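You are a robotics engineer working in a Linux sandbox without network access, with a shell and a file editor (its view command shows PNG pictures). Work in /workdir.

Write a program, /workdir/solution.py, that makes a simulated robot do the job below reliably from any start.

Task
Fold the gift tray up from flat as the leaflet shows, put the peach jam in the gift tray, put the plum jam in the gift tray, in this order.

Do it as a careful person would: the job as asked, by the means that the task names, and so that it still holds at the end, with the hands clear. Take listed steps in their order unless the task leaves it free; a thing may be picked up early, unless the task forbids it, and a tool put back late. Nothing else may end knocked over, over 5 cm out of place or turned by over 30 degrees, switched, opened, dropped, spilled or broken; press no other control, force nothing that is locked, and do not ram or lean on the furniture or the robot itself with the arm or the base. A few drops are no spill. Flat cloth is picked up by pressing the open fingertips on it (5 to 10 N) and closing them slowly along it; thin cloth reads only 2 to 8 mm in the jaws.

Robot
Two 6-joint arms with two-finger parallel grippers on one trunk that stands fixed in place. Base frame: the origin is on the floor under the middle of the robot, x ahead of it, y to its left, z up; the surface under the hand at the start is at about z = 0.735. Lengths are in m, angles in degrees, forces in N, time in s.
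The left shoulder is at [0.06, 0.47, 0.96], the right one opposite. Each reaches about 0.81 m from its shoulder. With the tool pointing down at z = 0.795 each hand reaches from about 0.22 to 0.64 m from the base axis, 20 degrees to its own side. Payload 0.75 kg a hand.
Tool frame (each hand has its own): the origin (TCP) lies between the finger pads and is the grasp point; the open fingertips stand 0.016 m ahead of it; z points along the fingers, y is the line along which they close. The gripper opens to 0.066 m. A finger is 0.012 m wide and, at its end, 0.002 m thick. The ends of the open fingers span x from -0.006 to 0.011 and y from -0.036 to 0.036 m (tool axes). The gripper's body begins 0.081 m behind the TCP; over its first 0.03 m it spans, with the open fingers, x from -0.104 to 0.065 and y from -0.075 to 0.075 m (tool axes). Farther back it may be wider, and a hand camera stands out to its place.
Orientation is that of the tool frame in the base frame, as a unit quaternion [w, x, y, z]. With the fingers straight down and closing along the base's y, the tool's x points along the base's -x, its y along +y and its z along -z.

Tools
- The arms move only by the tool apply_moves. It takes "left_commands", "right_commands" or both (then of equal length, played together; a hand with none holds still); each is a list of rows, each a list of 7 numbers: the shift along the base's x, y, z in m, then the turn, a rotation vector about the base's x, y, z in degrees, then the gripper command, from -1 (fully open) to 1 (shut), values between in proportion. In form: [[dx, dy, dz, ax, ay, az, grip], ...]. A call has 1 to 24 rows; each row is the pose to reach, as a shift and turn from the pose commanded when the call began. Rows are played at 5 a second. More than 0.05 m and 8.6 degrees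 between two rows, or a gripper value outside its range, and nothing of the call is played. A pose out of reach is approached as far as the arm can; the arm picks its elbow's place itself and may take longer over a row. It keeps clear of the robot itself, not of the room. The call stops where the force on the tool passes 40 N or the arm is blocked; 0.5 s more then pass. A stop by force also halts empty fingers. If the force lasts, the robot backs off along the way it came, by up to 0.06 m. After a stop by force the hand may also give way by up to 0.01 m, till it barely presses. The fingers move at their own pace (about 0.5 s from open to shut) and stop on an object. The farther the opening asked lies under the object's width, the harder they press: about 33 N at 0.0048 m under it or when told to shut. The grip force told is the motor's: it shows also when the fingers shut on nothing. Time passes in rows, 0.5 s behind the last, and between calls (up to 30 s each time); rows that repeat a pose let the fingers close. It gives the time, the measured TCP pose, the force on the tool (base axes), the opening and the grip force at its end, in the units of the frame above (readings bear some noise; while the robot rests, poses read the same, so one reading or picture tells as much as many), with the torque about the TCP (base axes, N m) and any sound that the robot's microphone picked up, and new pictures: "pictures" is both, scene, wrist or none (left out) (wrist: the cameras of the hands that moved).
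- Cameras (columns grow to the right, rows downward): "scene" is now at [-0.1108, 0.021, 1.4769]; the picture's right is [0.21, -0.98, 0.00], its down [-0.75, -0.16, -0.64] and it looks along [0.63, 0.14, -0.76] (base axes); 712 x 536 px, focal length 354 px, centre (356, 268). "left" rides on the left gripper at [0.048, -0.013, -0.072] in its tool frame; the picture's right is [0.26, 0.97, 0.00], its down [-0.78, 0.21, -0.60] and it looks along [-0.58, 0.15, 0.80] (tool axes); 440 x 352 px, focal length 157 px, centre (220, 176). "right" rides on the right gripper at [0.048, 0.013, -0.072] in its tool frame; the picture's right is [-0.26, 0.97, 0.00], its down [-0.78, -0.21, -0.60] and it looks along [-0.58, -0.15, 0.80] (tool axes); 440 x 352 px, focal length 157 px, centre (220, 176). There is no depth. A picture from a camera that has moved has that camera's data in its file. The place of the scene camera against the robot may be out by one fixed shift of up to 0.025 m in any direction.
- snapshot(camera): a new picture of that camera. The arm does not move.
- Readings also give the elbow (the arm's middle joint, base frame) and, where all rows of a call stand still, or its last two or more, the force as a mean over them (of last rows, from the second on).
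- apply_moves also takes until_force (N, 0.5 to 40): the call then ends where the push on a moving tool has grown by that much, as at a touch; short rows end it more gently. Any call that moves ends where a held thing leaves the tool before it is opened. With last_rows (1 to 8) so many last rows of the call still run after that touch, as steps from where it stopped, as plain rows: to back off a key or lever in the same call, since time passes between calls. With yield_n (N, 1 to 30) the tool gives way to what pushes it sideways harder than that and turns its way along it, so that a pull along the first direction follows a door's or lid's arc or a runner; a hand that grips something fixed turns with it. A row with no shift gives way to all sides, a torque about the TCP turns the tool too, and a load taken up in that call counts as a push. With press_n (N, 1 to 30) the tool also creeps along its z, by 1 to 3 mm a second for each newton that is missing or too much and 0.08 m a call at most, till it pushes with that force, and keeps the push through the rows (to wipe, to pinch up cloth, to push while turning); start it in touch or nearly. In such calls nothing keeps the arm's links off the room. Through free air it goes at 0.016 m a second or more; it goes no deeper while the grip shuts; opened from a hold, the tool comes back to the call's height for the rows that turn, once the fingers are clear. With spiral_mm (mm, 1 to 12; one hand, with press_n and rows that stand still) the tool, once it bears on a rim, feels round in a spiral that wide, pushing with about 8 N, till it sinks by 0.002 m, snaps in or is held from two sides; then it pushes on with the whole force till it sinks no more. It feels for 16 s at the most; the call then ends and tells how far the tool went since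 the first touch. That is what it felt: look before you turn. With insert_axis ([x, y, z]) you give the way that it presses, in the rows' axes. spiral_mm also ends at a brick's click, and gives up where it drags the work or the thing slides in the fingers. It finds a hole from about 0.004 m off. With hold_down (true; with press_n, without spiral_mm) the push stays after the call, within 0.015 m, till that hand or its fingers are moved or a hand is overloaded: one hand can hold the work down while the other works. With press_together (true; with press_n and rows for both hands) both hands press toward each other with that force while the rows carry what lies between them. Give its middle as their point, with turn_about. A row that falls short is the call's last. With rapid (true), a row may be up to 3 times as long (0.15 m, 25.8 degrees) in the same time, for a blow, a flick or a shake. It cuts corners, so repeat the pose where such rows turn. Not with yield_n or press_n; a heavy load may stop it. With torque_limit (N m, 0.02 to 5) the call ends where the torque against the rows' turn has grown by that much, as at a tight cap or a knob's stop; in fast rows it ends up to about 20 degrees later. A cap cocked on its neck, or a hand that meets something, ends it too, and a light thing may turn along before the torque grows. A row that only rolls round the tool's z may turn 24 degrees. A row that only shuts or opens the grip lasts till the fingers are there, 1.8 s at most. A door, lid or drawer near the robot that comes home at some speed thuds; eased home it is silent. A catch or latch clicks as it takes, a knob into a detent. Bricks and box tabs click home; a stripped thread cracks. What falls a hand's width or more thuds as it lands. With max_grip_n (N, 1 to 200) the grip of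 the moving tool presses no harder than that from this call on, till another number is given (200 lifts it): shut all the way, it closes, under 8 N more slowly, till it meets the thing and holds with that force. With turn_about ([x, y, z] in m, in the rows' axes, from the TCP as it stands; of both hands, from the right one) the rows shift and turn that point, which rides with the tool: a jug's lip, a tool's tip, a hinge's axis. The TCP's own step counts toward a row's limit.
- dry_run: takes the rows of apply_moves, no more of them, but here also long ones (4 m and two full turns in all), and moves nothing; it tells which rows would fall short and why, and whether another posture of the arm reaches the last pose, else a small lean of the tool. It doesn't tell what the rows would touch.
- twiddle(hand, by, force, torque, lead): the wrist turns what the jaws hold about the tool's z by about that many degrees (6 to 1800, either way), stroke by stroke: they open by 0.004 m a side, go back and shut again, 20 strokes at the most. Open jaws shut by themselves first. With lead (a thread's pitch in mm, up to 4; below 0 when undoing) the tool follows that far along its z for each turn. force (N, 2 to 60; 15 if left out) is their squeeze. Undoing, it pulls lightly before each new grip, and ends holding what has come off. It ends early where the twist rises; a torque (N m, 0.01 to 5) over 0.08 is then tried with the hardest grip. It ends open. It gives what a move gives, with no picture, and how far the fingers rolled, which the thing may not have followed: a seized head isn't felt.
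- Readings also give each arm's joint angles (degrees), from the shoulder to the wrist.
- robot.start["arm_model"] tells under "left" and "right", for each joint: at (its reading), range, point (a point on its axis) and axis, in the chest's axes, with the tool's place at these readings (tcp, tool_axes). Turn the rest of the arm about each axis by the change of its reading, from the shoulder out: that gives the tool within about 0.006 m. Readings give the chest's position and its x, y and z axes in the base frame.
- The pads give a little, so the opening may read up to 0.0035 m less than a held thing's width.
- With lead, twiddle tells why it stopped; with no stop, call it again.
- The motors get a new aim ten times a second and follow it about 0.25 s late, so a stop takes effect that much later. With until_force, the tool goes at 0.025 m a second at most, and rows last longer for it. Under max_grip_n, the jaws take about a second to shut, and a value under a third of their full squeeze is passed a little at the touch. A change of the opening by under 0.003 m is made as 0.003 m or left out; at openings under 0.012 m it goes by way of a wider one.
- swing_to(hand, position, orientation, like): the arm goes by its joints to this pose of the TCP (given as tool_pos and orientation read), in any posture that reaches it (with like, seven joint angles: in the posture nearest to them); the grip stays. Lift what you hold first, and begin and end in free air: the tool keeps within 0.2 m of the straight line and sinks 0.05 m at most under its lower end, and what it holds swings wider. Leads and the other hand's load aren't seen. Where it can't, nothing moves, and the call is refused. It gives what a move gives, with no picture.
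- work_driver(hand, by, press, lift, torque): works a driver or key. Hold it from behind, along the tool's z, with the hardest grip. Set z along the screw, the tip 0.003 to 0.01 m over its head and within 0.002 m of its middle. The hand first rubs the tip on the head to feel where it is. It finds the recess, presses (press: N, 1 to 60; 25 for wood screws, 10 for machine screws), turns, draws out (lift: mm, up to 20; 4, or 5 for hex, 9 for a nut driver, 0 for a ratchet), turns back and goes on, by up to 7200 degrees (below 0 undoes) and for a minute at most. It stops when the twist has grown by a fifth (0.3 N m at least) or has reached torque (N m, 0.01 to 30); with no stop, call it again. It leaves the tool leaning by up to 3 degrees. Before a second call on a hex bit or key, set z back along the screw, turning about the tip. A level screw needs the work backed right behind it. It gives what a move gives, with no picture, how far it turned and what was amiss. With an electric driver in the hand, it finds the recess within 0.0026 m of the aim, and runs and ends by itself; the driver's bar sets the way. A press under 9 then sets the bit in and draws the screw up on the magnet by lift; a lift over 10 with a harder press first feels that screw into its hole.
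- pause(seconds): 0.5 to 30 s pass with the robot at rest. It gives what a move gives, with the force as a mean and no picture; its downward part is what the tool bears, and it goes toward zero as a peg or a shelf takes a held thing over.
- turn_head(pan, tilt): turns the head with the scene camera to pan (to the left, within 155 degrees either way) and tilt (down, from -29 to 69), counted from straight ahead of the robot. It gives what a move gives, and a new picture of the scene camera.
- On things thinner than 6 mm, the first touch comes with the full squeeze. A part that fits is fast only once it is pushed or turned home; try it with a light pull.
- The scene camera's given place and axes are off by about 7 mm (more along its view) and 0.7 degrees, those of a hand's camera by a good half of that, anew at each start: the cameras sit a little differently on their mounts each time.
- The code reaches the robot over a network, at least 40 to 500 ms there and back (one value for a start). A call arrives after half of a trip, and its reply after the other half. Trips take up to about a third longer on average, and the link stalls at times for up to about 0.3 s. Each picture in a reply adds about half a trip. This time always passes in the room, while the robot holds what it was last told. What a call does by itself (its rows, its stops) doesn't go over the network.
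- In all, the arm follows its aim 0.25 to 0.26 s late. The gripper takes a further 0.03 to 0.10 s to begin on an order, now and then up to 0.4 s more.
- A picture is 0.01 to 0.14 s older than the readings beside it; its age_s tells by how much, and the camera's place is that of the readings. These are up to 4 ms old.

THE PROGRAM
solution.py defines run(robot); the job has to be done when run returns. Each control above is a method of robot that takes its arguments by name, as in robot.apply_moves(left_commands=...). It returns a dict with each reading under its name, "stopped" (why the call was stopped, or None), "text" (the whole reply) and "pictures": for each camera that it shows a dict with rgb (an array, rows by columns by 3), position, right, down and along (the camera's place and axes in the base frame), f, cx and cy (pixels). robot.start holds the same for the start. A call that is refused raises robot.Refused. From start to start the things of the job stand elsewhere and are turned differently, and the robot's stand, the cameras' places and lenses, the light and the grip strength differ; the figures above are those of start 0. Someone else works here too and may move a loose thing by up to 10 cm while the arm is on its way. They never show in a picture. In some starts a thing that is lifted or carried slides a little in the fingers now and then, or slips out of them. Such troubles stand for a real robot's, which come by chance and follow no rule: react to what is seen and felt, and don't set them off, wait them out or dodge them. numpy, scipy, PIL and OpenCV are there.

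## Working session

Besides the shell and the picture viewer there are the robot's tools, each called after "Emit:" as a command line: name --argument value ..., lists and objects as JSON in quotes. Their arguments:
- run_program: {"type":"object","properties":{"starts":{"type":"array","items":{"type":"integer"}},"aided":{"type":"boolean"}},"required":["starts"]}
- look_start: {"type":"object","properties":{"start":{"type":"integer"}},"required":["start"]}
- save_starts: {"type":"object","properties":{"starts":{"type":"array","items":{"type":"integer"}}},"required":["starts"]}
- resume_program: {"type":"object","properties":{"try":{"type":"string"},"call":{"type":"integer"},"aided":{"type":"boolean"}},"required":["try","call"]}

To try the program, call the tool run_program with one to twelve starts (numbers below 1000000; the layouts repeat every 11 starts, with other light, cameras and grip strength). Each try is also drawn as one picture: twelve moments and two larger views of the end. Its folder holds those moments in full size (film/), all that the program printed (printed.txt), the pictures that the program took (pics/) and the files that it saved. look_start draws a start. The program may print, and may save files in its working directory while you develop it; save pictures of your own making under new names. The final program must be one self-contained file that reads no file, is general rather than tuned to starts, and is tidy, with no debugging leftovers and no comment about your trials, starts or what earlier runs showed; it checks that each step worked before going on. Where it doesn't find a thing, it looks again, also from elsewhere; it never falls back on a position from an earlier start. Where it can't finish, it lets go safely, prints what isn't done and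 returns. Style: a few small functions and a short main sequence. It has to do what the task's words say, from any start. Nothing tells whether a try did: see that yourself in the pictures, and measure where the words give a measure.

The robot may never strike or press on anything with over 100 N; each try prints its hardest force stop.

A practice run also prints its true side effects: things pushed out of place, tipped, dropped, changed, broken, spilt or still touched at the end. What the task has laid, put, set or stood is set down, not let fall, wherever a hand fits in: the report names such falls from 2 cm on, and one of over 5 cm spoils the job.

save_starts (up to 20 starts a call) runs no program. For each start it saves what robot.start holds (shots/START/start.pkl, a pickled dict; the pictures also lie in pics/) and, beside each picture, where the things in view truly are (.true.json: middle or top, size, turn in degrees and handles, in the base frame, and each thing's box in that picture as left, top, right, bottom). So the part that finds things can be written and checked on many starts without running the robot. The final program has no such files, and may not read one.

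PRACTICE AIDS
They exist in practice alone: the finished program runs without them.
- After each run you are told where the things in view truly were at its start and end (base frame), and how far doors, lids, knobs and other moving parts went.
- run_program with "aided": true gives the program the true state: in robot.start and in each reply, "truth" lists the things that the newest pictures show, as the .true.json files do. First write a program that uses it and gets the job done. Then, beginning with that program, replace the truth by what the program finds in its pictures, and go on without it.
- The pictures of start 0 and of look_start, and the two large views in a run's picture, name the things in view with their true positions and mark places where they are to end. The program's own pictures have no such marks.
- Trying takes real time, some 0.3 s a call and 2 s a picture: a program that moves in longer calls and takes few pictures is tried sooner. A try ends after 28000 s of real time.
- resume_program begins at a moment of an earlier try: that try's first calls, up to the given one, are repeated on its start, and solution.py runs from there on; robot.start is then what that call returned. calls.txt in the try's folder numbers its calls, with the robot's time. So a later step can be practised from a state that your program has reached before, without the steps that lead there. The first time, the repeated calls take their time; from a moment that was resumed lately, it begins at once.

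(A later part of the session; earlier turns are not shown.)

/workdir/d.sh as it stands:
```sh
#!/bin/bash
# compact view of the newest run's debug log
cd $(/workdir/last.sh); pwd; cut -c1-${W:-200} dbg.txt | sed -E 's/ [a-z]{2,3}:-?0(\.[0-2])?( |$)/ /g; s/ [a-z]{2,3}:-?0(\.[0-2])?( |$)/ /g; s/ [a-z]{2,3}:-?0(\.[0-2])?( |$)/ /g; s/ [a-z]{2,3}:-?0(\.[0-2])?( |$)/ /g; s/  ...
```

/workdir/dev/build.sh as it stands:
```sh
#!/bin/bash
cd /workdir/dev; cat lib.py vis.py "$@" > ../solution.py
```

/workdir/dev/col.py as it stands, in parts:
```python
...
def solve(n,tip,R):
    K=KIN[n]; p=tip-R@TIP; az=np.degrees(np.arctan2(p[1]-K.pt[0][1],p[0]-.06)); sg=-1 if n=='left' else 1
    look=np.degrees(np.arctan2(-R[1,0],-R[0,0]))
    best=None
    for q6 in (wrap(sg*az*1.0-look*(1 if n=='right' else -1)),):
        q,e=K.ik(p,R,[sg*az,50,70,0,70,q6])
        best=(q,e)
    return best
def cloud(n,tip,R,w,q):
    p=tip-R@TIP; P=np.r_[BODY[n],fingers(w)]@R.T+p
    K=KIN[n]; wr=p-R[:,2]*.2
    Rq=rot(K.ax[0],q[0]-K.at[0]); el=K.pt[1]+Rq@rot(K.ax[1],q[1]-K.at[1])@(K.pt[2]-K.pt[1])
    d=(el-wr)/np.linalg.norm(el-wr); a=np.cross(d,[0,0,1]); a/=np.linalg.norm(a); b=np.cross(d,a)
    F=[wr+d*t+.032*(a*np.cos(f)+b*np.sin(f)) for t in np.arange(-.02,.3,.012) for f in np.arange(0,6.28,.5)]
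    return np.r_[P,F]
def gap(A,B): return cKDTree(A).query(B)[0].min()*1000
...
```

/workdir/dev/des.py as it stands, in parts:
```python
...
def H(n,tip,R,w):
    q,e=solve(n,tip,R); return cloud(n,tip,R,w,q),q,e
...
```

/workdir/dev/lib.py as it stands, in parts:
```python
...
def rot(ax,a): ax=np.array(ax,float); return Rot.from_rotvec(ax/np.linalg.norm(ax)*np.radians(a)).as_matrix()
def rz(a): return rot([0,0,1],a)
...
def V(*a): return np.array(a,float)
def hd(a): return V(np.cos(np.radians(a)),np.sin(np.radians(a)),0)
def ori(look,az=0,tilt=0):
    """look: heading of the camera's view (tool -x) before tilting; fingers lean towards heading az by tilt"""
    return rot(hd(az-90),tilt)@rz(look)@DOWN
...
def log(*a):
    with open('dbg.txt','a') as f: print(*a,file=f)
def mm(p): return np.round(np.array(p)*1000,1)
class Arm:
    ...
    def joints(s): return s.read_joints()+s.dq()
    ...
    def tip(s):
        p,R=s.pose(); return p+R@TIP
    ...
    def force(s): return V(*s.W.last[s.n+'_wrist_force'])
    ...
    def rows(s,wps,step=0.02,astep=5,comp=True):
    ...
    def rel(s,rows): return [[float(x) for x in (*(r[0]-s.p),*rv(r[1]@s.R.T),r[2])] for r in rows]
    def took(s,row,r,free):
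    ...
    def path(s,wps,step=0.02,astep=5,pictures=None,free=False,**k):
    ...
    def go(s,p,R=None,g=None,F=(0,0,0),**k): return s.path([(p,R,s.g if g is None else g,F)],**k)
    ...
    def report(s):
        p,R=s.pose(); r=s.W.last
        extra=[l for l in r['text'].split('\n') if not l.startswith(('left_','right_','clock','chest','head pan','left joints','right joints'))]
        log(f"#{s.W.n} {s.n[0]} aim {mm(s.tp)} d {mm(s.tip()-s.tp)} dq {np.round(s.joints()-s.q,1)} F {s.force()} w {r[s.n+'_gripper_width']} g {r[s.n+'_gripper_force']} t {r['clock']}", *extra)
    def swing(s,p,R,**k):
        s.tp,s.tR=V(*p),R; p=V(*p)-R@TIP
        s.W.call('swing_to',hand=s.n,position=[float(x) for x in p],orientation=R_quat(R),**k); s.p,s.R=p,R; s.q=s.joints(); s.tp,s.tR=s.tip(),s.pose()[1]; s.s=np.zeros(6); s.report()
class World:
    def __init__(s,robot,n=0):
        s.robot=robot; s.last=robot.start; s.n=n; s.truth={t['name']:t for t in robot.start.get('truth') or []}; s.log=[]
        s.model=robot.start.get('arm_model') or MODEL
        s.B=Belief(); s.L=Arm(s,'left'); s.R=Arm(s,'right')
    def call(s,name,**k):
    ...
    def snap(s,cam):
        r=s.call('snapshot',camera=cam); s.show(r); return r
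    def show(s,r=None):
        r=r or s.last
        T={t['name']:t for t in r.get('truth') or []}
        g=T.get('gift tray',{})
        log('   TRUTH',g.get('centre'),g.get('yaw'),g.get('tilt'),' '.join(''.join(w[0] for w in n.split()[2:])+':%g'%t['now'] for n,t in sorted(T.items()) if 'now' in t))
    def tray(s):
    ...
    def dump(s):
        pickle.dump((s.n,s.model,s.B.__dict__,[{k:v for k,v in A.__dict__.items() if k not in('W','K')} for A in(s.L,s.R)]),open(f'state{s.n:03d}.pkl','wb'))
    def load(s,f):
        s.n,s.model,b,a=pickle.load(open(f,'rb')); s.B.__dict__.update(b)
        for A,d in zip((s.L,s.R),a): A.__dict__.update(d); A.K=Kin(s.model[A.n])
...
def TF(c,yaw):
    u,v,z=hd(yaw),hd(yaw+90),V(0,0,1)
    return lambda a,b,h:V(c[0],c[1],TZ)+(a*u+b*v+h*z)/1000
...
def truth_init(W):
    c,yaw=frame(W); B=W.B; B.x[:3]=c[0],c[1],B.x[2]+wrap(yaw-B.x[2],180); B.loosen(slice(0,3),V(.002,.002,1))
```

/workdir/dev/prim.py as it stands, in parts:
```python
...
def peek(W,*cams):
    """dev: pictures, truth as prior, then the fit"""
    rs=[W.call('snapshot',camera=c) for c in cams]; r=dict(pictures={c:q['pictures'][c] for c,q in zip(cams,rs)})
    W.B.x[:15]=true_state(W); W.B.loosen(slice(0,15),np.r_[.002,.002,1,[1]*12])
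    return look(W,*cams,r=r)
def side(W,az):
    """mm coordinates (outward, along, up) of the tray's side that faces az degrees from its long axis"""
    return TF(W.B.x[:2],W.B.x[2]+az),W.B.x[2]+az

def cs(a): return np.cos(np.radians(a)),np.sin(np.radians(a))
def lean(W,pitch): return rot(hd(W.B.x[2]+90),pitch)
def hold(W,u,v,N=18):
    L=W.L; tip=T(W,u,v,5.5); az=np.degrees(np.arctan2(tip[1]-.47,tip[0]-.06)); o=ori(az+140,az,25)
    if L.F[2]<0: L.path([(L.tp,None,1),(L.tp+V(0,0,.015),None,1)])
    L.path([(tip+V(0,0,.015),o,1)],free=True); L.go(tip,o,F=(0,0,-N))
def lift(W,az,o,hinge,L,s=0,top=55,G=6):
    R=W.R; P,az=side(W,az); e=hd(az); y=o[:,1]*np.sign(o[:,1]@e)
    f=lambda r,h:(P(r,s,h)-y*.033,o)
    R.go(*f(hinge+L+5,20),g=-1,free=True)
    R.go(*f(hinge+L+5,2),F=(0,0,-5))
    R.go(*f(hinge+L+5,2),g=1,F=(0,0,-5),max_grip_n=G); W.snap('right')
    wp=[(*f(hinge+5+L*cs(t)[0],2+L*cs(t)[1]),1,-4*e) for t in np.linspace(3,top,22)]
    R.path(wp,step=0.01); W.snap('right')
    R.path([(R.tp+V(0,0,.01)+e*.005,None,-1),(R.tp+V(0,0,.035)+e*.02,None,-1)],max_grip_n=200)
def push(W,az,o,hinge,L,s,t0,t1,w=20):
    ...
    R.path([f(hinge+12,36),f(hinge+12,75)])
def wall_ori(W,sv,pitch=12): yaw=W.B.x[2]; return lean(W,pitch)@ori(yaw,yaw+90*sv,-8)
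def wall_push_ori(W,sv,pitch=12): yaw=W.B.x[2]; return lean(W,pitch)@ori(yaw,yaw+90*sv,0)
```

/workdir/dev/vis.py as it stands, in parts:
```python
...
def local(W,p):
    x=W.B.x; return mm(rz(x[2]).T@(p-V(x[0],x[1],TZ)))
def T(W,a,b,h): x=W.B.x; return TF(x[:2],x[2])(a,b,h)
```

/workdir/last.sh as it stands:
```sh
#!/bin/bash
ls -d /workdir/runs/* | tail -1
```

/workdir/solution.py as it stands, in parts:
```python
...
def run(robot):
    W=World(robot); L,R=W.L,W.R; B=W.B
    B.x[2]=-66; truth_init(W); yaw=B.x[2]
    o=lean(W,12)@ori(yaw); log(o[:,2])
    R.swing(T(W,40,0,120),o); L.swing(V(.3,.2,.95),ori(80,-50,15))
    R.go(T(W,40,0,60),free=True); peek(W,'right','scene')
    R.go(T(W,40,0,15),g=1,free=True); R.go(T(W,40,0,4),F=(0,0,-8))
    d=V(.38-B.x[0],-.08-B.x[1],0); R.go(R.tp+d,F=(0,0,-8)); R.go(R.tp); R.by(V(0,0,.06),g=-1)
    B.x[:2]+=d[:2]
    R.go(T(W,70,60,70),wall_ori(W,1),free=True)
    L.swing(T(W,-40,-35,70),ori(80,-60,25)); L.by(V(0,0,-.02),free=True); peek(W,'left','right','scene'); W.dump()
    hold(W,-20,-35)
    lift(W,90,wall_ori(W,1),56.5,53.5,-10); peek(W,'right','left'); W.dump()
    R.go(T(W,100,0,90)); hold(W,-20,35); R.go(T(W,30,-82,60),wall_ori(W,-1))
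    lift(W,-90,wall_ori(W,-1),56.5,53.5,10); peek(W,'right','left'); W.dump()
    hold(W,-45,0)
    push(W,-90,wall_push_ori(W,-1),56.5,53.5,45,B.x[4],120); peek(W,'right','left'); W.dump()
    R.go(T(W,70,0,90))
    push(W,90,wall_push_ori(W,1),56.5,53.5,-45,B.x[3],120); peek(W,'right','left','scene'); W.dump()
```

```bash
cd /workdir/dev; cat > des2.py <<'E'
exec(open('/workdir/dev/des.py').read().split("if __name__")[0])
def WO(C,sv,pitch,tilt): return rot(hd(C[2]+90),pitch)@ori(C[2],C[2]+90*sv,tilt)
def sets(C,pf,pn):
    P=TF(C[:2],C[2]); S={}
    S['far1']=(-20,-35,[(P(10,v,h),WO(C,1,pf,-8),w) for v,h,w in((83,6,66),(60,48,30),(80,85,66))])
    S['near1']=(-20,35,[(P(10,-v,h),WO(C,-1,pn,-8),w) for v,h,w in((83,6,66),(60,48,30),(80,85,66))])
    S['far2']=(-45,0,[(P(45,v,h),WO(C,1,pf,0),20) for v,h in((110,75),(110,8),(26,36))])
    S['near2']=(-45,0,[(P(45,-v,h),WO(C,-1,pn,0),20) for v,h in((110,75),(110,8),(26,36))])
    S['ear']=(-45,0,[(P(u,v,h),WO(C,1,5,0),0) for u,v,h in((125,78,70),(125,-78,30),(80,20,30),(80,-20,30))])
    o=ori(C[2]+90,C[2],-8)
    S['flap']=(-45,0,[(P(u,0,h),o,w) for u,h,w in((177,6,66),(95,100,3),(145,90,66),(90,55,66),(85,22,20))])
    return S
for C in ((.37,-.10,-75),(.38,-.11,-75),(.38,-.10,-85),(.39,-.11,-85),(.39,-.12,-75)):
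    print(C)
    for k,(hu,hv,ps) in sets(C,20,8).items():
        P=TF(C[:2],C[2]); tip=P(hu,hv,4); a=np.degrees(np.arctan2(tip[1]-.47,tip[0]-.06))
        A,q,e=H('left',tip,ori(a+140,a,25),0); g=[];qs=[]
        for p,R,w in ps: Bc,q2,e2=H('right',p,R,w); g.append(gap(A,Bc) if e2<1e-3 else -99); qs.append(q2)
        qs=np.array(qs); print('  %6s gap %3.0f  L q2 %2.0f q3 %2.0f q5 %2.0f | R q2 %2.0f q3 %2.0f q4 %2.0f q5 %2.0f q6 %3.0f'%(k,min(g),q[1],q[2],q[4],qs[:,1].max(),qs[:,2].min(),np.abs(qs[:,3]).max(),qs[:,4].min(),np.abs(qs[:,5]).max()))
E
python3 des2.py
```

```text
Traceback (most recent call last):
  File "/workdir/dev/des2.py", line 1, in <module>
    exec(open('/workdir/dev/des.py').read().split("if __name__")[0])
    ~~~~^^^^^^^^^^^^^^^^^^^^^^^^^^^^^^^^^^^^^^^^^^^^^^^^^^^^^^^^^^^^
  File "<string>", line 1
    exec(open('/workdir/dev/col.py').read().split("
                                                  ^
SyntaxError: unterminated string literal (detected at line 1)
```

```bash
cd /workdir/dev; python3 - <<'E'
s=open('col.py').read(); open('col.py','w').write(s[:s.index("if __name__")]+'''def cs(a): return np.cos(np.radians(a)),np.sin(np.radians(a))
def H(n,tip,R,w):
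    q,e=solve(n,tip,R); return cloud(n,tip,R,w,q),q,e
''')
E
sed -i '1s/.*/exec(open("\/workdir\/dev\/col.py").read())/' des2.py; python3 des2.py
```

```text
(0.37, -0.1, -75)
    far1 gap  38  L q2 53 q3 69 q5 33 | R q2 55 q3 64 q4 24 q5 64 q6 102
   near1 gap  29  L q2 56 q3 63 q5 36 | R q2 28 q3 112 q4  3 q5 24 q6 129
    far2 gap  64  L q2 50 q3 76 q5 29 | R q2 52 q3 69 q4 27 q5 45 q6  98
   near2 gap  28  L q2 50 q3 76 q5 29 | R q2 30 q3 103 q4 13 q5 30 q6 118
     ear gap  53  L q2 50 q3 76 q5 29 | R q2 37 q3 82 q4  8 q5 35 q6 110
    flap gap  53  L q2 50 q3 76 q5 29 | R q2 33 q3 99 q4 12 q5 40 q6  16
(0.38, -0.11, -75)
    far1 gap  38  L q2 55 q3 64 q5 36 | R q2 55 q3 63 q4 24 q5 65 q6 101
   near1 gap  29  L q2 59 q3 56 q5 40 | R q2 28 q3 112 q4  4 q5 24 q6 126
    far2 gap  64  L q2 52 q3 71 q5 32 | R q2 52 q3 67 q4 27 q5 46 q6  96
   near2 gap  27  L q2 52 q3 71 q5 32 | R q2 30 q3 103 q4 14 q5 30 q6 115
     ear gap  53  L q2 52 q3 71 q5 32 | R q2 38 q3 81 q4  8 q5 36 q6 108
    flap gap  53  L q2 52 q3 71 q5 32 | R q2 33 q3 99 q4 12 q5 41 q6  14
(0.38, -0.1, -85)
    far1 gap  47  L q2 53 q3 70 q5 33 | R q2 52 q3 69 q4 25 q5 59 q6 108
   near1 gap  28  L q2 59 q3 57 q5 39 | R q2 30 q3 109 q4  3 q5 26 q6 144
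    far2 gap  60  L q2 51 q3 73 q5 31 | R q2 48 q3 76 q4 27 q5 40 q6 104
   near2 gap  25  L q2 51 q3 73 q5 31 | R q2 30 q3 104 q4 11 q5 29 q6 131
     ear gap  51  L q2 51 q3 73 q5 31 | R q2 34 q3 88 q4  7 q5 33 q6 121
    flap gap  51  L q2 51 q3 73 q5 31 | R q2 32 q3 102 q4 13 q5 35 q6  26
(0.39, -0.11, -85)
    far1 gap  47  L q2 55 q3 64 q5 35 | R q2 53 q3 68 q4 25 q5 60 q6 107
   near1 gap  28  L q2 62 q3 50 q5 43 | R q2 29 q3 110 q4  2 q5 26 q6 142
    far2 gap  60  L q2 54 q3 68 q5 34 | R q2 49 q3 74 q4 27 q5 41 q6 103
   near2 gap  25  L q2 54 q3 68 q5 34 | R q2 30 q3 104 q4 12 q5 29 q6 129
     ear gap  50  L q2 54 q3 68 q5 34 | R q2 34 q3 87 q4  8 q5 34 q6 119
    flap gap  51  L q2 54 q3 68 q5 34 | R q2 32 q3 102 q4 13 q5 36 q6  24
(0.39, -0.12, -75)
    far1 gap  39  L q2 58 q3 58 q5 39 | R q2 56 q3 61 q4 24 q5 66 q6  99
   near1 gap  29  L q2 63 q3 49 q5 43 | R q2 28 q3 113 q4  5 q5 24 q6 123
    far2 gap  64  L q2 55 q3 65 q5 35 | R q2 53 q3 66 q4 27 q5 47 q6  95
   near2 gap  27  L q2 55 q3 65 q5 35 | R q2 30 q3 103 q4 14 q5 30 q6 113
     ear gap  52  L q2 55 q3 65 q5 35 | R q2 38 q3 79 q4  8 q5 36 q6 106
    flap gap  53  L q2 55 q3 65 q5 35 | R q2 34 q3 98 q4 12 q5 42 q6  12
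```

```bash
cd /workdir/dev; python3 - <<'E'
s=open('prim.py').read()
s=s[:s.index('def wall_ori')]+'''
def wall_ori(W,sv,tilt=-8): yaw=W.B.x[2]; return lean(W,14+6*sv)@ori(yaw,yaw+90*sv,tilt)
'''
s=s.replace("f=lambda r,h:(P(r,s,h)-y*.033,o)","f=lambda r,h:(P(r,s,h+5*abs(o[2,0]))-y*.033,o)")
open('prim.py','w').write(s)
E
cat > e11.py <<'E'
def run(robot):
    W=World(robot); L,R=W.L,W.R; B=W.B
    B.x[2]=-66; truth_init(W); yaw=B.x[2]
    o=lean(W,8)@ori(yaw)
    R.swing(T(W,120,0,120),o); L.swing(T(W,-120,0,120),ori(80,-55,20))
    R.go(T(W,120,0,60),free=True); L.go(T(W,-120,0,60),free=True); peek(W,'left','right','scene')
    for A,u in((R,120),(L,-120)):
        A.go(T(W,u,0,15),g=1,free=True); A.go(T(W,u,0,4.5),F=(0,0,-12))
    x0=B.x[:3].copy(); x1=V(.375,-.105,-78); rows=[]
    for A,u in((L,-120),(R,120)):
        rows.append(A.rows([(TF(x[:2],x[2])(u,0,4.5),None,1,(0,0,-12)) for x in np.linspace(x0,x1,13)[1:]],step=.05))
    r=W.call('apply_moves',left_commands=L.rel(rows[0]),right_commands=R.rel(rows[1])); L.took(rows[0][-1],r,False); R.took(rows[1][-1],r,False)
    B.x[:3]=x1
    for A in(L,R): A.path([(A.tp,None,1),(A.tp+V(0,0,.06),None,1)])
    R.go(T(W,70,60,70),wall_ori(W,1),g=-1,free=True)
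    L.go(T(W,-40,-35,50),ori(80,-60,25),free=True); peek(W,'left','right','scene'); W.dump()
    hold(W,-20,-35)
    lift(W,90,wall_ori(W,1),56.5,53.5,10); peek(W,'right','left'); W.dump()
    R.go(T(W,100,0,90)); hold(W,-20,35); R.go(T(W,30,-82,60),wall_ori(W,-1))
    lift(W,-90,wall_ori(W,-1),56.5,53.5,10); peek(W,'right','left'); W.dump()
    hold(W,-45,0)
    push(W,-90,wall_ori(W,-1,0),56.5,53.5,45,B.x[4],120); peek(W,'right','left'); W.dump()
    R.go(T(W,70,0,90))
    push(W,90,wall_ori(W,1,0),56.5,53.5,-45,B.x[3],120); peek(W,'right','left','scene'); W.dump()
E
sed -i 's/53.5,10); peek(W,.right.,.left.); W.dump()\n    R.go/X/' e11.py; python3 - <<'E'
s=open('/workdir/dev/e11.py').read()
s=s.replace("lift(W,90,wall_ori(W,1),56.5,53.5,10)","lift(W,90,wall_ori(W,1),56.5,53.5,-10)")
open('/workdir/dev/e11.py','w').write(s)
E
./build.sh prim.py e11.py
```

```text
(no output)
```

Emit:
run_program --starts '[0]' --aided true

```text
start 0: the program ran to its end; ended at 92 s after 61 calls; force stops 0; side effects: gift tray is still touched; picture: runs/017_start0/film.png
truly, at the start (base frame, m): gift tray middle [0.42, -0.012, 0.736], turned -66.0 degrees; peach jam middle [0.559, 0.241, 0.782], turned 71.0 degrees; gift tray inside top [0.423, -0.01, 0.738], turned -66.0 degrees; plum jam middle [0.461, 0.292, 0.782], turned 51.0 degrees; gift tray front wall middle [0.344, -0.047, 0.736], turned to -0.0 degrees (shut 90.0, open 0.0); gift tray right front ear middle [0.393, -0.15, 0.736], turned to -0.0 degrees (shut 90.0, open 0.0); gift tray left front ear middle [0.298, 0.058, 0.736], turned to -0.0 degrees (shut 90.0, open 0.0); gift tray right outer wall middle [0.469, -0.121, 0.736], turned to 0.0 degrees (shut 90.0, open 0.0); gift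 tray left outer wall middle [0.37, 0.097, 0.736], turned to 0.0 degrees (shut 90.0, open 0.0); gift tray right wall top middle [0.482, -0.148, 0.736], turned to -0.0 degrees (shut 90.0, open 0.0); gift tray back wall middle [0.495, 0.022, 0.736], turned to -0.0 degrees (shut 90.0, open 0.0); gift tray left wall top middle [0.358, 0.124, 0.736], turned to -0.0 degrees (shut 90.0, open 0.0); gift tray right inner wall middle [0.494, -0.175, 0.736], turned to -0.0 degrees (shut 90.0, open 0.0); gift tray right back ear middle [0.542, -0.083, 0.736], turned to -0.0 degrees (shut 90.0, open 0.0); gift tray left back ear middle [0.447, 0.126, 0.736], turned to 0.0 degrees (shut 90.0, open 0.0); gift tray left inner wall middle [0.345, 0.151, 0.736], turned to -0.0 degrees (shut 90.0, open 0.0)
truly, at the end (base frame, m): gift tray middle [0.397, -0.108, 0.736], turned -78.0 degrees; peach jam middle [0.559, 0.241, 0.782], turned 71.0 degrees; gift tray inside top [0.401, -0.107, 0.738], turned -78.0 degrees; plum jam middle [0.461, 0.292, 0.782], turned 51.0 degrees; gift tray left outer wall middle [0.372, 0.01, 0.737], turned to 0.4 degrees (shut 90.0, open 0.0); gift tray left wall top middle [0.365, 0.039, 0.737], turned to 0.7 degrees (shut 90.0, open 0.0); gift tray left front ear middle [0.293, -0.013, 0.738], turned to 0.0 degrees (shut 90.0, open 0.0); gift tray left back ear middle [0.453, 0.022, 0.737], turned to 0.1 degrees (shut 90.0, open 0.0); gift tray front wall middle [0.316, -0.125, 0.738], turned to 4.1 degrees (shut 90.0, open 0.0); gift tray back wall middle [0.478, -0.09, 0.736], turned to 0.0 degrees (shut 90.0, open 0.0); gift tray right back ear middle [0.501, -0.202, 0.737], turned to 0.4 degrees (shut 90.0, open 0.0); gift tray left inner wall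 middle [0.359, 0.068, 0.738], turned to -0.0 degrees (shut 90.0, open 0.0); gift tray right outer wall middle [0.422, -0.225, 0.737], turned to 0.4 degrees (shut 90.0, open 0.0); gift tray right wall top middle [0.429, -0.254, 0.737], turned to 0.2 degrees (shut 90.0, open 0.0); gift tray right inner wall middle [0.435, -0.283, 0.737], turned to -0.0 degrees (shut 90.0, open 0.0); gift tray right front ear middle [0.342, -0.237, 0.738], turned to 0.0 degrees (shut 90.0, open 0.0)
truly, parts that move: gift tray front wall turns from 90 (shut) to 0 (open) degrees: -0 at the start, -0 to 4.3 on the way, 4.1 at the end; gift tray right front ear turns from 90 (shut) to 0 (open) degrees: -0 at the start, -0 to -0 on the way, 0 at the end; gift tray left front ear turns from 90 (shut) to 0 (open) degrees: -0 at the start, -0 to 0.1 on the way, 0 at the end; gift tray right outer wall turns from 90 (shut) to 0 (open) degrees: 0 at the start, 0 to 0.8 on the way, 0.4 at the end; gift tray left outer wall turns from 90 (shut) to 0 (open) degrees: 0 at the start, -0.1 to 0.8 on the way, 0.4 at the end; gift tray right wall top turns from 90 (shut) to 0 (open) degrees: -0 at the start, -0 to 0.4 on the way, 0.2 at the end; gift tray back wall turns from 90 (shut) to 0 (open) degrees: -0 at the start, -0 to 1.3 on the way, 0 at the end; gift tray left wall top turns from 90 (shut) to 0 (open) degrees: -0 at the start, -0 to 1.1 on the way, 0.7 at the end
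```

```bash
cd /workdir; ./d.sh
```

```text
/workdir/runs/017_start0
#1 r aim [468. -121.6 853.3] d [0. 0. 0.] dq [0. 0. 0. 0. 0. 0.] F [3.2 1.5 5.2] w 0.066 g 0.1 t 1.4
#2 l aim [372.2 99.5 854.1] d [0. 0. 0.] dq [0. 0. 0. 0. 0. 0.] F [2.7 -1.3 4.7] w 0.066 g 0.0 t 3.6
#3 r aim [468.8 -121.6 795.] d [-0.8 0.2 -1.4] dq [-0. 0.2 -0. 0.2 0. -0.1] F [2.4 2.6 4.3] w 0.066 g 0.0 t 4.8
#4 l aim [371.2 97.6 795.] d [-0.7 0.6 0.4] dq [0.1 -0.1 0. -0.3 0.3 0.4] F [1.6 -2.8 4.6] w 0.066 g 0.2 t 6.0
 mount left [3.3 -2.2 -7.4] [0.2902 0.0081 -0.33] 0.9523809523809523
 mount right [1.7 0.9 0.7] [-0.1807 0.014 0.1874] 1.0
 LOOK ('left', 'right', 'scene') 470 588 [419.3 -14.1] -65.1 [0.2 -0.5 -0.1 2.8 -0.7 1.1] [-0.4 -0.1 -0.1 -0.1 1.5 1.7]
 TRUTH [0.42, -0.012, 0.736] -66.0 0 
 tip in tray left [-116.1 -1.8 66.5]
 tip in tray right [122.2 -4.6 59.3]
#8 r aim [469.9 -122.9 750.] d [-0.6 0.9 0.4] dq [0.1 -0.1 0.1 0.2 -0.1 -0.2] F [-12.4 -10.3 2.6] w 0.0 g 24.1 t 10.0
#9 r aim [469.9 -122.9 739.5] d [-1.4 -0.4 -0.3] dq [0. 0. 0. -0. 0.3 0.1] F [-8.7 -7.5 13.4] w 0.0 g 24.5 t 11.0
#10 l aim [368.8 94.7 750.] d [-0.7 0.7 -1.1] dq [-0. 0.1 -0. 0.1 0.3 -0.1] F [-0.3 -2.8 4.2] w 0.0 g 25.9 t 12.7
#11 l aim [368.8 94.7 739.5] d [-1. 1.9 1.] dq [-0.2 -0.3 0.3 0.7 0.4 -0.7] F [-5.6 4.9 20.9] w 0.0 g 25.2 t 13.7
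#12 l aim [350.1 12.4 739.5] d [7.1 7.2 0.5] dq [-1. -0.2 0.1 -0.2 0.7 -0.3] F [-4.8 15.7 16.5] w 0.0 g 25.6 t 16.8
#12 r aim [399.9 -222.4 739.5] d [1.4 0.4 0.2] dq [-0.1 0.1 -0.2 0.2 -0.1 -0.4] F [11.2 8.1 2.1] w 0.0 g 25.0 t 16.8
#13 l aim [350.1 12.4 799.5] d [-0. -1.2 0.9] dq [0.1 -0. -0.1 -0.1 -0.1 0.] F [-0.5 0.9 -6.4] w 0.0 g 26.1 t 18.4
#14 r aim [399.9 -222.4 799.5] d [-0.3 -1.3 -2.5] dq [-0.1 0.3 0. 0.1 -0. -0.2] F [-2.6 0.1 -7.2] w 0.0 g 24.0 t 20.0
#15 r aim [448.2 -161. 805.] d [0.3 -0.7 0.2] dq [-0.1 -0. 0. -0.1 0. 0.1] F [-12.5 -6.6 0.9] w 0.066 g 0.1 t 21.4
#16 l aim [332.4 -73.2 785.] d [0. 0.6 -0.5] dq [-0. -0. 0.2 -0. -0.1 0.1] F [-6. 14. 2.3] w 0.0 g 25.9 t 23.1
 LOOK ('left', 'right', 'scene') 475 688 [381.5 -101.7] -77.7 [0.6 -0.6 -0. 2.5 -1. 1.1] [-0.6 -0.1 -0.3 0.3 2.6 2.5]
 TRUTH [0.385, -0.098, 0.737] -77.0 0 lwt:1.1 rwt:0.4
 tip in tray left [-37.3 -44.5 50.5]
 tip in tray right [72.9 51.4 71.3]
#20 l aim [343. -89.6 755.5] d [-0.9 0.2 -0.7] dq [0.1 0.1 -0.1 -0. 0.3 0.3] F [-8. 14.1 3.2] w 0.0 g 25.4 t 26.7
#21 l aim [343. -89.6 740.5] d [0.2 2.2 -0.] dq [-0.2 -0.1 -0. 0.3 0.7 -0.4] F [-3.2 6.8 19.3] w 0.0 g 25.7 t 27.9
#22 r aim [464.4 -95.4 761.] d [-0.5 -0.5 -0.6] dq [0. 0. 0.1 -0.1 0. -0.] F [-14.1 -10.3 2.8] w 0.066 g 0.1 t 29.6
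#23 r aim [464.4 -95.4 743.] d [-0.2 -0.6 0.] dq [0. -0.1 0.1 -0.2 0. 0.1] F [-11.4 -9.3 11.3] w 0.0652 g 0.1 t 30.4
#24 r aim [464.4 -95.4 743.] d [9.1 -2.6 -2.] dq [-0.6 0.6 -1. -0.5 -0.6 -0.2] F [0.7 -2.1 2.2] w 0.0252 g 3.7 t 36.5
 TRUTH [0.381, -0.103, 0.736] -81.0 0 lwt:1 rbe:0.3 row:0.8 rwt:0.3
#26 r aim [442.1 -100.3 786.9] d [-3.4 -1.2 -4.7] dq [0.1 0.6 -0.1 -0. 0.5 0.] F [15.3 10. -5.1] w 0.0 g 0.0 t 42.0
 TRUTH [0.381, -0.103, 0.736] -81.0 0 lwt:1 rbe:0.3 row:0.8 rwt:0.3
#28 r aim [461.6 -96. 821.9] d [0.8 -0.6 -0.4] dq [-0.1 0.1 -0.1 -0. -0. -0.] F [-15.4 -9.8 0.7] w 0.0656 g 0.0 t 43.5
 LOOK ('right', 'left') 281 444 [376.8 -106.4] -81.4 [-0.6 -0.1 -0.2 0.5 2.4 2.5] [0.6 -0.6 -0. 2.5 -1.1 0.9]
 TRUTH [0.381, -0.103, 0.736] -81.0 0 lwt:1 rbe:0.3 row:0.8 rwt:0.3
 tip in tray right [2.9 86.4 86.5]
 tip in tray left [-21.4 -34. 5.5]
#31 r aim [391.7 -205.3 825.] d [0.1 -0.1 -2.6] dq [-0. 0.4 -0. 0.1 -0.2 -0.3] F [11.6 6.3 -4.1] w 0.0656 g 0.1 t 46.8
#32 l aim [342.5 -90.3 755.3] d [-0.3 -0.5 0.7] dq [-0. 0. -0.3 0.3 0.3 -0.3] F [7.7 -13.7 -6.1] w 0.0 g 26.1 t 48.2
#33 l aim [408.4 -81.4 755.5] d [-0.3 0.7 -1.2] dq [-0. -0. 0.3 0.1 -0.2 0.1] F [-12. 15.3 3.5] w 0.0 g 26.1 t 49.6
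#34 l aim [408.4 -81.4 740.5] d [-0.4 2.7 0.7] dq [-0.2 -0.2 0. 0.3 0.9 -0.1] F [-11.5 15.4 20.7] w 0.0 g 25.6 t 50.9
#35 r aim [300.2 -148.4 795.] d [-0.3 -0.3 -1.3] dq [-0. 0.2 0. 0.2 -0. 0.1] F [7.1 9.3 -4.6] w 0.0656 g 0.2 t 52.7
#36 r aim [297. -129.3 760.2] d [0.8 0.6 2.] dq [0.1 -0.2 -0.1 -0.5 0.2 0.7] F [-4.6 -7.9 4.3] w 0.0656 g 0.1 t 53.7
#37 r aim [297. -129.3 742.2] d [1. 1.2 -1.] dq [0. 0.3 -0.2 -0.2 -0.2 -0.1] F [-2.4 -5.7 3.4] w 0.0656 g 0.0 t 54.6
#38 r aim [297. -129.3 742.2] d [-6.1 0.6 -4.2] dq [0.7 0.6 -0. 0.4 0.3 -0.3] F [-8.6 -4.8 9.8] w 0.0296 g 3.4 t 60.2
 TRUTH [0.386, -0.105, 0.736] -81.0 0 bw:0.3 low:0.6 lwt:0.9 rbe:0.3 row:0.3 rwt:0.3
#40 r aim [319.5 -125.9 786.1] d [3.7 1.2 1.] dq [-0.4 0.1 -0.4 0.4 -0.1 -0.6] F [-2.2 -1.3 -7.6] w 0.0 g 3.0 t 65.7
 TRUTH [0.394, -0.104, 0.736] -79.0 0 bw:1.3 fw:4.3 low:0.8 lwt:0.8 rbe:0.5 row:0.3 
#42 r aim [299.7 -128.8 821.1] d [-0.1 -0.2 -2.7] dq [-0.2 0.4 -0.1 0.4 -0.1 -0.8] F [6.6 9.6 -5.6] w 0.066 g 0.0 t 67.2
 LOOK ('right', 'left') 182 326 [392.1 -107.9] -79.2 w-:5~1 [-0.7 -0.1 -0.3 0.5 2.4 2.4] [0.5 -0.5 -0.1 2.3 -1.2 0.8]
 TRUTH [0.394, -0.104, 0.736] -79.0 0 bw:1.3 fw:4.3 low:0.8 lwt:0.8 rbe:0.5 row:0.3 
 tip in tray right [3.7 -94.2 83.3]
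 tip in tray left [-25.4 31.6 6.5]
#45 l aim [410.2 -81.1 755.9] d [3.8 1.7 2.5] dq [-0.5 -0.1 -0.3 0.5 0.4 -0.2] F [11.5 -15.5 -5.6] w 0.0 g 25.5 t 70.0
#46 l aim [383.6 -63.7 755.5] d [0.3 -1.5 2.] dq [0. 0. -0.5 0. 0.4 0.4] F [10.5 -15.4 -5.5] w 0.0 g 25.9 t 71.0
#47 l aim [383.6 -63.7 740.5] d [-1.6 1.5 0.7] dq [-0. -0.3 0.2 0.4 0.6 0.] F [-10.4 16.5 21.] w 0.0 g 25.4 t 72.2
#48 r aim [292.7 -172.8 741.] d [1. 0.8 1.3] dq [-0.2 -0.1 -0. 0.6 -0. -0.6] F [2.1 2.4 5.3] w 0.02 g 0.1 t 74.3
#49 r aim [372.7 -157.4 771.] d [1.1 1. 0.] dq [-0. 0.1 -0.1 0.2 -0.2 0.1] F [-9.6 -7.8 2.] w 0.02 g 0.1 t 78.3
 TRUTH [0.397, -0.107, 0.736] -78.0 0 bw:1.2 fw:4.1 low:0.4 lwt:0.7 rbe:0.5 row:0.4 
#51 r aim [343.1 -163.1 810.] d [0.1 0.8 -1.8] dq [0. 0.4 -0.2 0.1 0. -0.2] F [-1.3 -1.4 -7.1] w 0.02 g 0.0 t 80.0
 LOOK ('right', 'left') 180 350 [395.1 -110.3] -78.1 w-:4~1 i+:-0~2 i-:0~2 [-0.7 0. -0.3 0.4 2.2 2.4] [0.5 -0.5 -0.1 2.2 -1. 0.9]
 TRUTH [0.397, -0.107, 0.736] -78.0 0 bw:1.2 fw:4.1 low:0.4 lwt:0.7 rbe:0.5 row:0.4 
 tip in tray right [39.9 -61.1 72.8]
 tip in tray left [-49.5 -2.2 5.7]
#54 r aim [409.5 -178.8 825.] d [-0.4 0.3 -0.3] dq [0. -0. 0.1 0.1 -0.2 0.1] F [-9.6 -7.8 0.9] w 0.02 g 0.0 t 82.7
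#55 r aim [512. -131.7 741.] d [-1.5 -1.2 -0.5] dq [-0. -0.1 0.3 0. 0.1 0.2] F [-11.5 -6.1 7.3] w 0.02 g 1.0 t 85.3
#56 r aim [432.1 -148.5 771.] d [-0.1 -0.2 -2.3] dq [-0.1 0.4 -0.1 0.1 0. -0.2] F [12.6 7.8 -5.6] w 0.02 g 0.0 t 89.3
 TRUTH [0.397, -0.107, 0.736] -78.0 0 fw:4.1 low:0.4 lwt:0.7 rbe:0.4 row:0.4 
#58 r aim [461.6 -142.3 810.] d [0.6 0.3 -1.2] dq [-0. 0.1 0.1 0.2 -0.4 -0.4] F [-1.5 -0.9 -7.5] w 0.02 g 0.0 t 91.0
 LOOK ('right', 'left', 'scene') 439 671 [392.8 -112.1] -78.2 w-:3~1 t+:0~2 i+:0~2 t-:1~2 i-:0~2 [-0.7 -0. -0.1 0.4 2.4 2.5] [0.7 -0.5 0. 2.4 -1.2 1.]
 TRUTH [0.397, -0.108, 0.736] -78.0 0 fw:4.1 low:0.4 lwt:0.7 rbe:0.4 row:0.4 
 tip in tray right [43.9 60.3 73.5]
 tip in tray left [-49.9 -1.4 4.6]
61 91.6 s snapshot
```

```bash
cd /workdir/dev; python3 - <<'E'
s=open('lib.py').read()
s=s.replace('''        log(f"#{s.W.n} {s.n[0]} aim {mm(s.tp)} d {mm(s.tip()-s.tp)} dq {np.round(s.joints()-s.q,1)} F {s.force()} w {r[s.n+'_gripper_width']} g {r[s.n+'_gripper_force']} t {r['clock']}", *extra)''',
'''        Y=rz(s.W.B.x[2]).T
        log(f"#{s.W.n} {s.n[0]} aim {np.round(local(s.W,s.tp)).astype(int)} d {mm(Y@(s.tip()-s.tp))} F {np.round(Y@s.force()).astype(int)} w {r[s.n+'_gripper_width']*1000:.1f} g {r[s.n+'_gripper_force']}", s.W.brief(r), *extra)''')
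s=s.replace('''    def show(s,r=None):
        r=r or s.last
''','''    def show(s,r=None): log('   TRUTH',s.brief(r or s.last))
    def brief(s,r):
''')
s=s.replace('''        log('   TRUTH',g.get('centre'),g.get('yaw'),g.get('tilt'),' '.join(''.join(w[0] for w in n.split()[2:])+':%g'%t['now'] for n,t in sorted(T.items()) if 'now' in t))''',
'''        if 'centre' not in g: return ''
        return '| %s %g%s '%(np.round(np.array(g['centre'][:2])*1000).astype(int),g['yaw'],' tilt%g'%g['tilt'] if g['tilt'] else '')+' '.join(''.join(w[0] for w in n.split()[2:])+':%.3g'%t['now'] for n,t in sorted(T.items()) if abs(t.get('now',0))>1.15 and not(n in s.shown and abs(s.shown[n]-t['now'])<1 and s.quiet))''')
s=s.replace("s.robot=robot; s.last=robot.start;","s.shown={}; s.quiet=False; s.robot=robot; s.last=robot.start;")
open('lib.py','w').write(s)
E
cat > e12.py <<'E'
def run(robot):
    W=World(robot); L,R=W.L,W.R; B=W.B
    W.load('/workdir/runs/017_start0/state019.pkl')
    hold(W,-20,-35)
    o=wall_ori(W,1); hinge,Ln,s=56.5,53.5,-10
    P,az=side(W,90); e=hd(az); y=o[:,1]*np.sign(o[:,1]@e)
    f=lambda r,h:(P(r,s,h+5*abs(o[2,0]))-y*.033,o)
    R.go(*f(hinge+Ln+5,20),g=-1,free=True)
    R.go(*f(hinge+Ln+5,2),F=(0,0,-5))
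    R.go(*f(hinge+Ln+5,2),g=1,F=(0,0,-5),max_grip_n=6); W.snap('right')
    for t in np.arange(3,50,3.):
        R.go(*f(hinge+5+Ln*cs(t)[0],2+Ln*cs(t)[1]),1,-4*e)
E
./build.sh prim.py e12.py
```

```text
(no output)
```

Emit:
resume_program --try "017_start0" --call 19 --aided true

```text
start 0: the program ran to its end; ended at 48 s after 22 calls; force stops 0; side effects: gift tray is still touched; picture: runs/018_start0/film.png
truly, at the start (base frame, m): gift tray middle [0.42, -0.012, 0.736], turned -66.0 degrees; peach jam middle [0.559, 0.241, 0.782], turned 71.0 degrees; gift tray inside top [0.423, -0.01, 0.738], turned -66.0 degrees; plum jam middle [0.461, 0.292, 0.782], turned 51.0 degrees; gift tray front wall middle [0.344, -0.047, 0.736], turned to -0.0 degrees (shut 90.0, open 0.0); gift tray right front ear middle [0.393, -0.15, 0.736], turned to -0.0 degrees (shut 90.0, open 0.0); gift tray left front ear middle [0.298, 0.058, 0.736], turned to -0.0 degrees (shut 90.0, open 0.0); gift tray right outer wall middle [0.469, -0.121, 0.736], turned to 0.0 degrees (shut 90.0, open 0.0); gift tray left outer wall middle [0.37, 0.097, 0.736], turned to 0.0 degrees (shut 90.0, open 0.0); gift tray right wall top middle [0.482, -0.148, 0.736], turned to -0.0 degrees (shut 90.0, open 0.0); gift tray back wall middle [0.495, 0.022, 0.736], turned to -0.0 degrees (shut 90.0, open 0.0); gift tray left wall top middle [0.358, 0.124, 0.736], turned to -0.0 degrees (shut 90.0, open 0.0); gift tray right inner wall middle [0.494, -0.175, 0.736], turned to -0.0 degrees (shut 90.0, open 0.0); gift tray right back ear middle [0.542, -0.083, 0.736], turned to -0.0 degrees (shut 90.0, open 0.0); gift tray left back ear middle [0.447, 0.126, 0.736], turned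 to 0.0 degrees (shut 90.0, open 0.0); gift tray left inner wall middle [0.345, 0.151, 0.736], turned to -0.0 degrees (shut 90.0, open 0.0)
truly, at the end (base frame, m): gift tray middle [0.38, -0.105, 0.736], turned -82.0 degrees; peach jam middle [0.559, 0.241, 0.782], turned 71.0 degrees; gift tray inside top [0.384, -0.105, 0.738], turned -82.0 degrees; plum jam middle [0.461, 0.292, 0.782], turned 51.0 degrees; gift tray back wall middle [0.462, -0.094, 0.736], turned to -0.0 degrees (shut 90.0, open 0.0); gift tray front wall middle [0.298, -0.117, 0.737], turned to 0.2 degrees (shut 90.0, open 0.0); gift tray left outer wall middle [0.363, 0.013, 0.736], turned to 0.0 degrees (shut 90.0, open 0.0); gift tray left front ear middle [0.283, -0.004, 0.737], turned to 0.1 degrees (shut 90.0, open 0.0); gift tray right back ear middle [0.477, -0.207, 0.737], turned to 0.3 degrees (shut 90.0, open 0.0); gift tray left wall top middle [0.359, 0.043, 0.737], turned to 1.0 degrees (shut 90.0, open 0.0); gift tray left back ear middle [0.445, 0.02, 0.737], turned to 0.1 degrees (shut 90.0, open 0.0); gift tray right outer wall middle [0.397, -0.224, 0.737], turned to 0.8 degrees (shut 90.0, open 0.0); gift tray left inner wall middle [0.355, 0.072, 0.737], turned to -0.0 degrees (shut 90.0, open 0.0); gift tray right front ear middle [0.315, -0.23, 0.737], turned to 0.0 degrees (shut 90.0, open 0.0); gift tray right wall top middle [0.401, -0.254, 0.737], turned to 0.3 degrees (shut 90.0, open 0.0); gift tray right inner wall middle [0.406, -0.283, 0.738], turned to -0.0 degrees (shut 90.0, open 0.0)
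truly, parts that move: gift tray front wall turns from 90 (shut) to 0 (open) degrees: -0 at the start, -0 to 0.2 on the way, 0.2 at the end; gift tray right front ear turns from 90 (shut) to 0 (open) degrees: -0 at the start, -0 to -0 on the way, 0 at the end; gift tray left front ear turns from 90 (shut) to 0 (open) degrees: -0 at the start, -0 to 0.1 on the way, 0.1 at the end; gift tray right outer wall turns from 90 (shut) to 0 (open) degrees: 0 at the start, 0 to 0.8 on the way, 0.8 at the end; gift tray left outer wall turns from 90 (shut) to 0 (open) degrees: 0 at the start, -0.1 to 0 on the way, 0 at the end; gift tray right wall top turns from 90 (shut) to 0 (open) degrees: -0 at the start, -0 to 0.4 on the way, 0.3 at the end; gift tray back wall turns from 90 (shut) to 0 (open) degrees: -0 at the start, -0 to 0.1 on the way, -0 at the end; gift tray left wall top turns from 90 (shut) to 0 (open) degrees: -0 at the start, -0 to 1.1 on the way, 1 at the end
```

```bash
cd /workdir; ./d.sh
```

```text
/workdir/runs/018_start0
#20 l aim [-20 -35 20] d [-1.4 -0.8 -0.6] F [-16 -6 3] w 0.0 g 26.2 | [385 -98] -77 
#21 l aim [-20 -35 6] d [-2.8 0.2 0.1] F [-20 -6 21] w 0.0 g 26.2 | [386 -98] -77 
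#22 r aim [12 82 26] d [0.1 -1.1 0.2] F [8 -16 2] w 66.0 g 0.1 | [386 -99] -77 
#23 r aim [12 82 8] d [0.7 -0.9 0.] F [8 -15 11] w 64.8 g 0.0 | [386 -99] -77 
#24 r aim [12 82 8] d [5.4 8.5 -2.6] F [1 7 3] w 23.2 g 3.8 | [380 -104] -81 
 TRUTH | [380 -104] -81 
#26 r aim [12 82 11] d [-1.5 -2.3 -1.5] F [-5 11 -7] w 10.0 g 0.0 | [380 -105] -82 
#27 r aim [12 82 14] d [-1.7 -4.3 -3.7] F [-8 17 -6] w 0.0 g 20.2 | [380 -105] -82 
#28 r aim [12 82 16] d [-1.1 -5.1 -4.7] F [-7 17 -7] w 0.0 g 20.6 | [380 -105] -82 
#29 r aim [12 81 19] d [-0.9 -4.9 -4.7] F [-6 16 -7] w 0.0 g 20.6 | [380 -105] -82 
#30 r aim [12 80 22] d [-0.6 -4.5 -4.6] F [-6 17 -6] w 0.0 g 20.8 | [380 -105] -82 
#31 r aim [12 80 25] d [-0.5 -4.2 -4.6] F [-8 16 -6] w 0.0 g 20.4 | [380 -105] -82 
#32 r aim [12 79 27] d [0. -4.9 -4.7] F [-6 18 -7] w 0.0 g 20.0 | [380 -105] -82 
#33 r aim [12 78 30] d [0.3 -3.9 -4.1] F [-6 18 -6] w 0.0 g 21.1 | [380 -105] -82 
#34 r aim [12 76 32] d [-0.2 -4.8 -4.] F [-7 16 -6] w 0.0 g 21.4 | [380 -105] -82 
#35 r aim [12 75 35] d [0.2 -4.7 -4.5] F [-8 18 -6] w 0.0 g 20.6 | [380 -105] -82 
#36 r aim [12 74 37] d [-0.3 -4. -3.8] F [-7 16 -6] w 0.0 g 20.7 | [380 -105] -82 
#37 r aim [12 72 40] d [0.1 -3.8 -3.6] F [-7 17 -6] w 0.0 g 20.7 | [380 -105] -82 
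#38 r aim [12 70 42] d [-0.2 -3.5 -4.] F [-7 17 -5] w 0.0 g 21.1 | [380 -105] -82 
#39 r aim [12 69 44] d [-0.2 -4.1 -4.8] F [-7 18 -5] w 0.0 g 21.0 | [380 -105] -82 
#40 r aim [12 67 46] d [-0.3 -3.5 -3.8] F [-7 17 -6] w 0.0 g 20.6 | [380 -105] -82 
#41 r aim [12 65 48] d [-0.7 -4.1 -4.6] F [-7 17 -6] w 0.0 g 20.6 | [380 -105] -82 
41 48.2 s apply_moves
```

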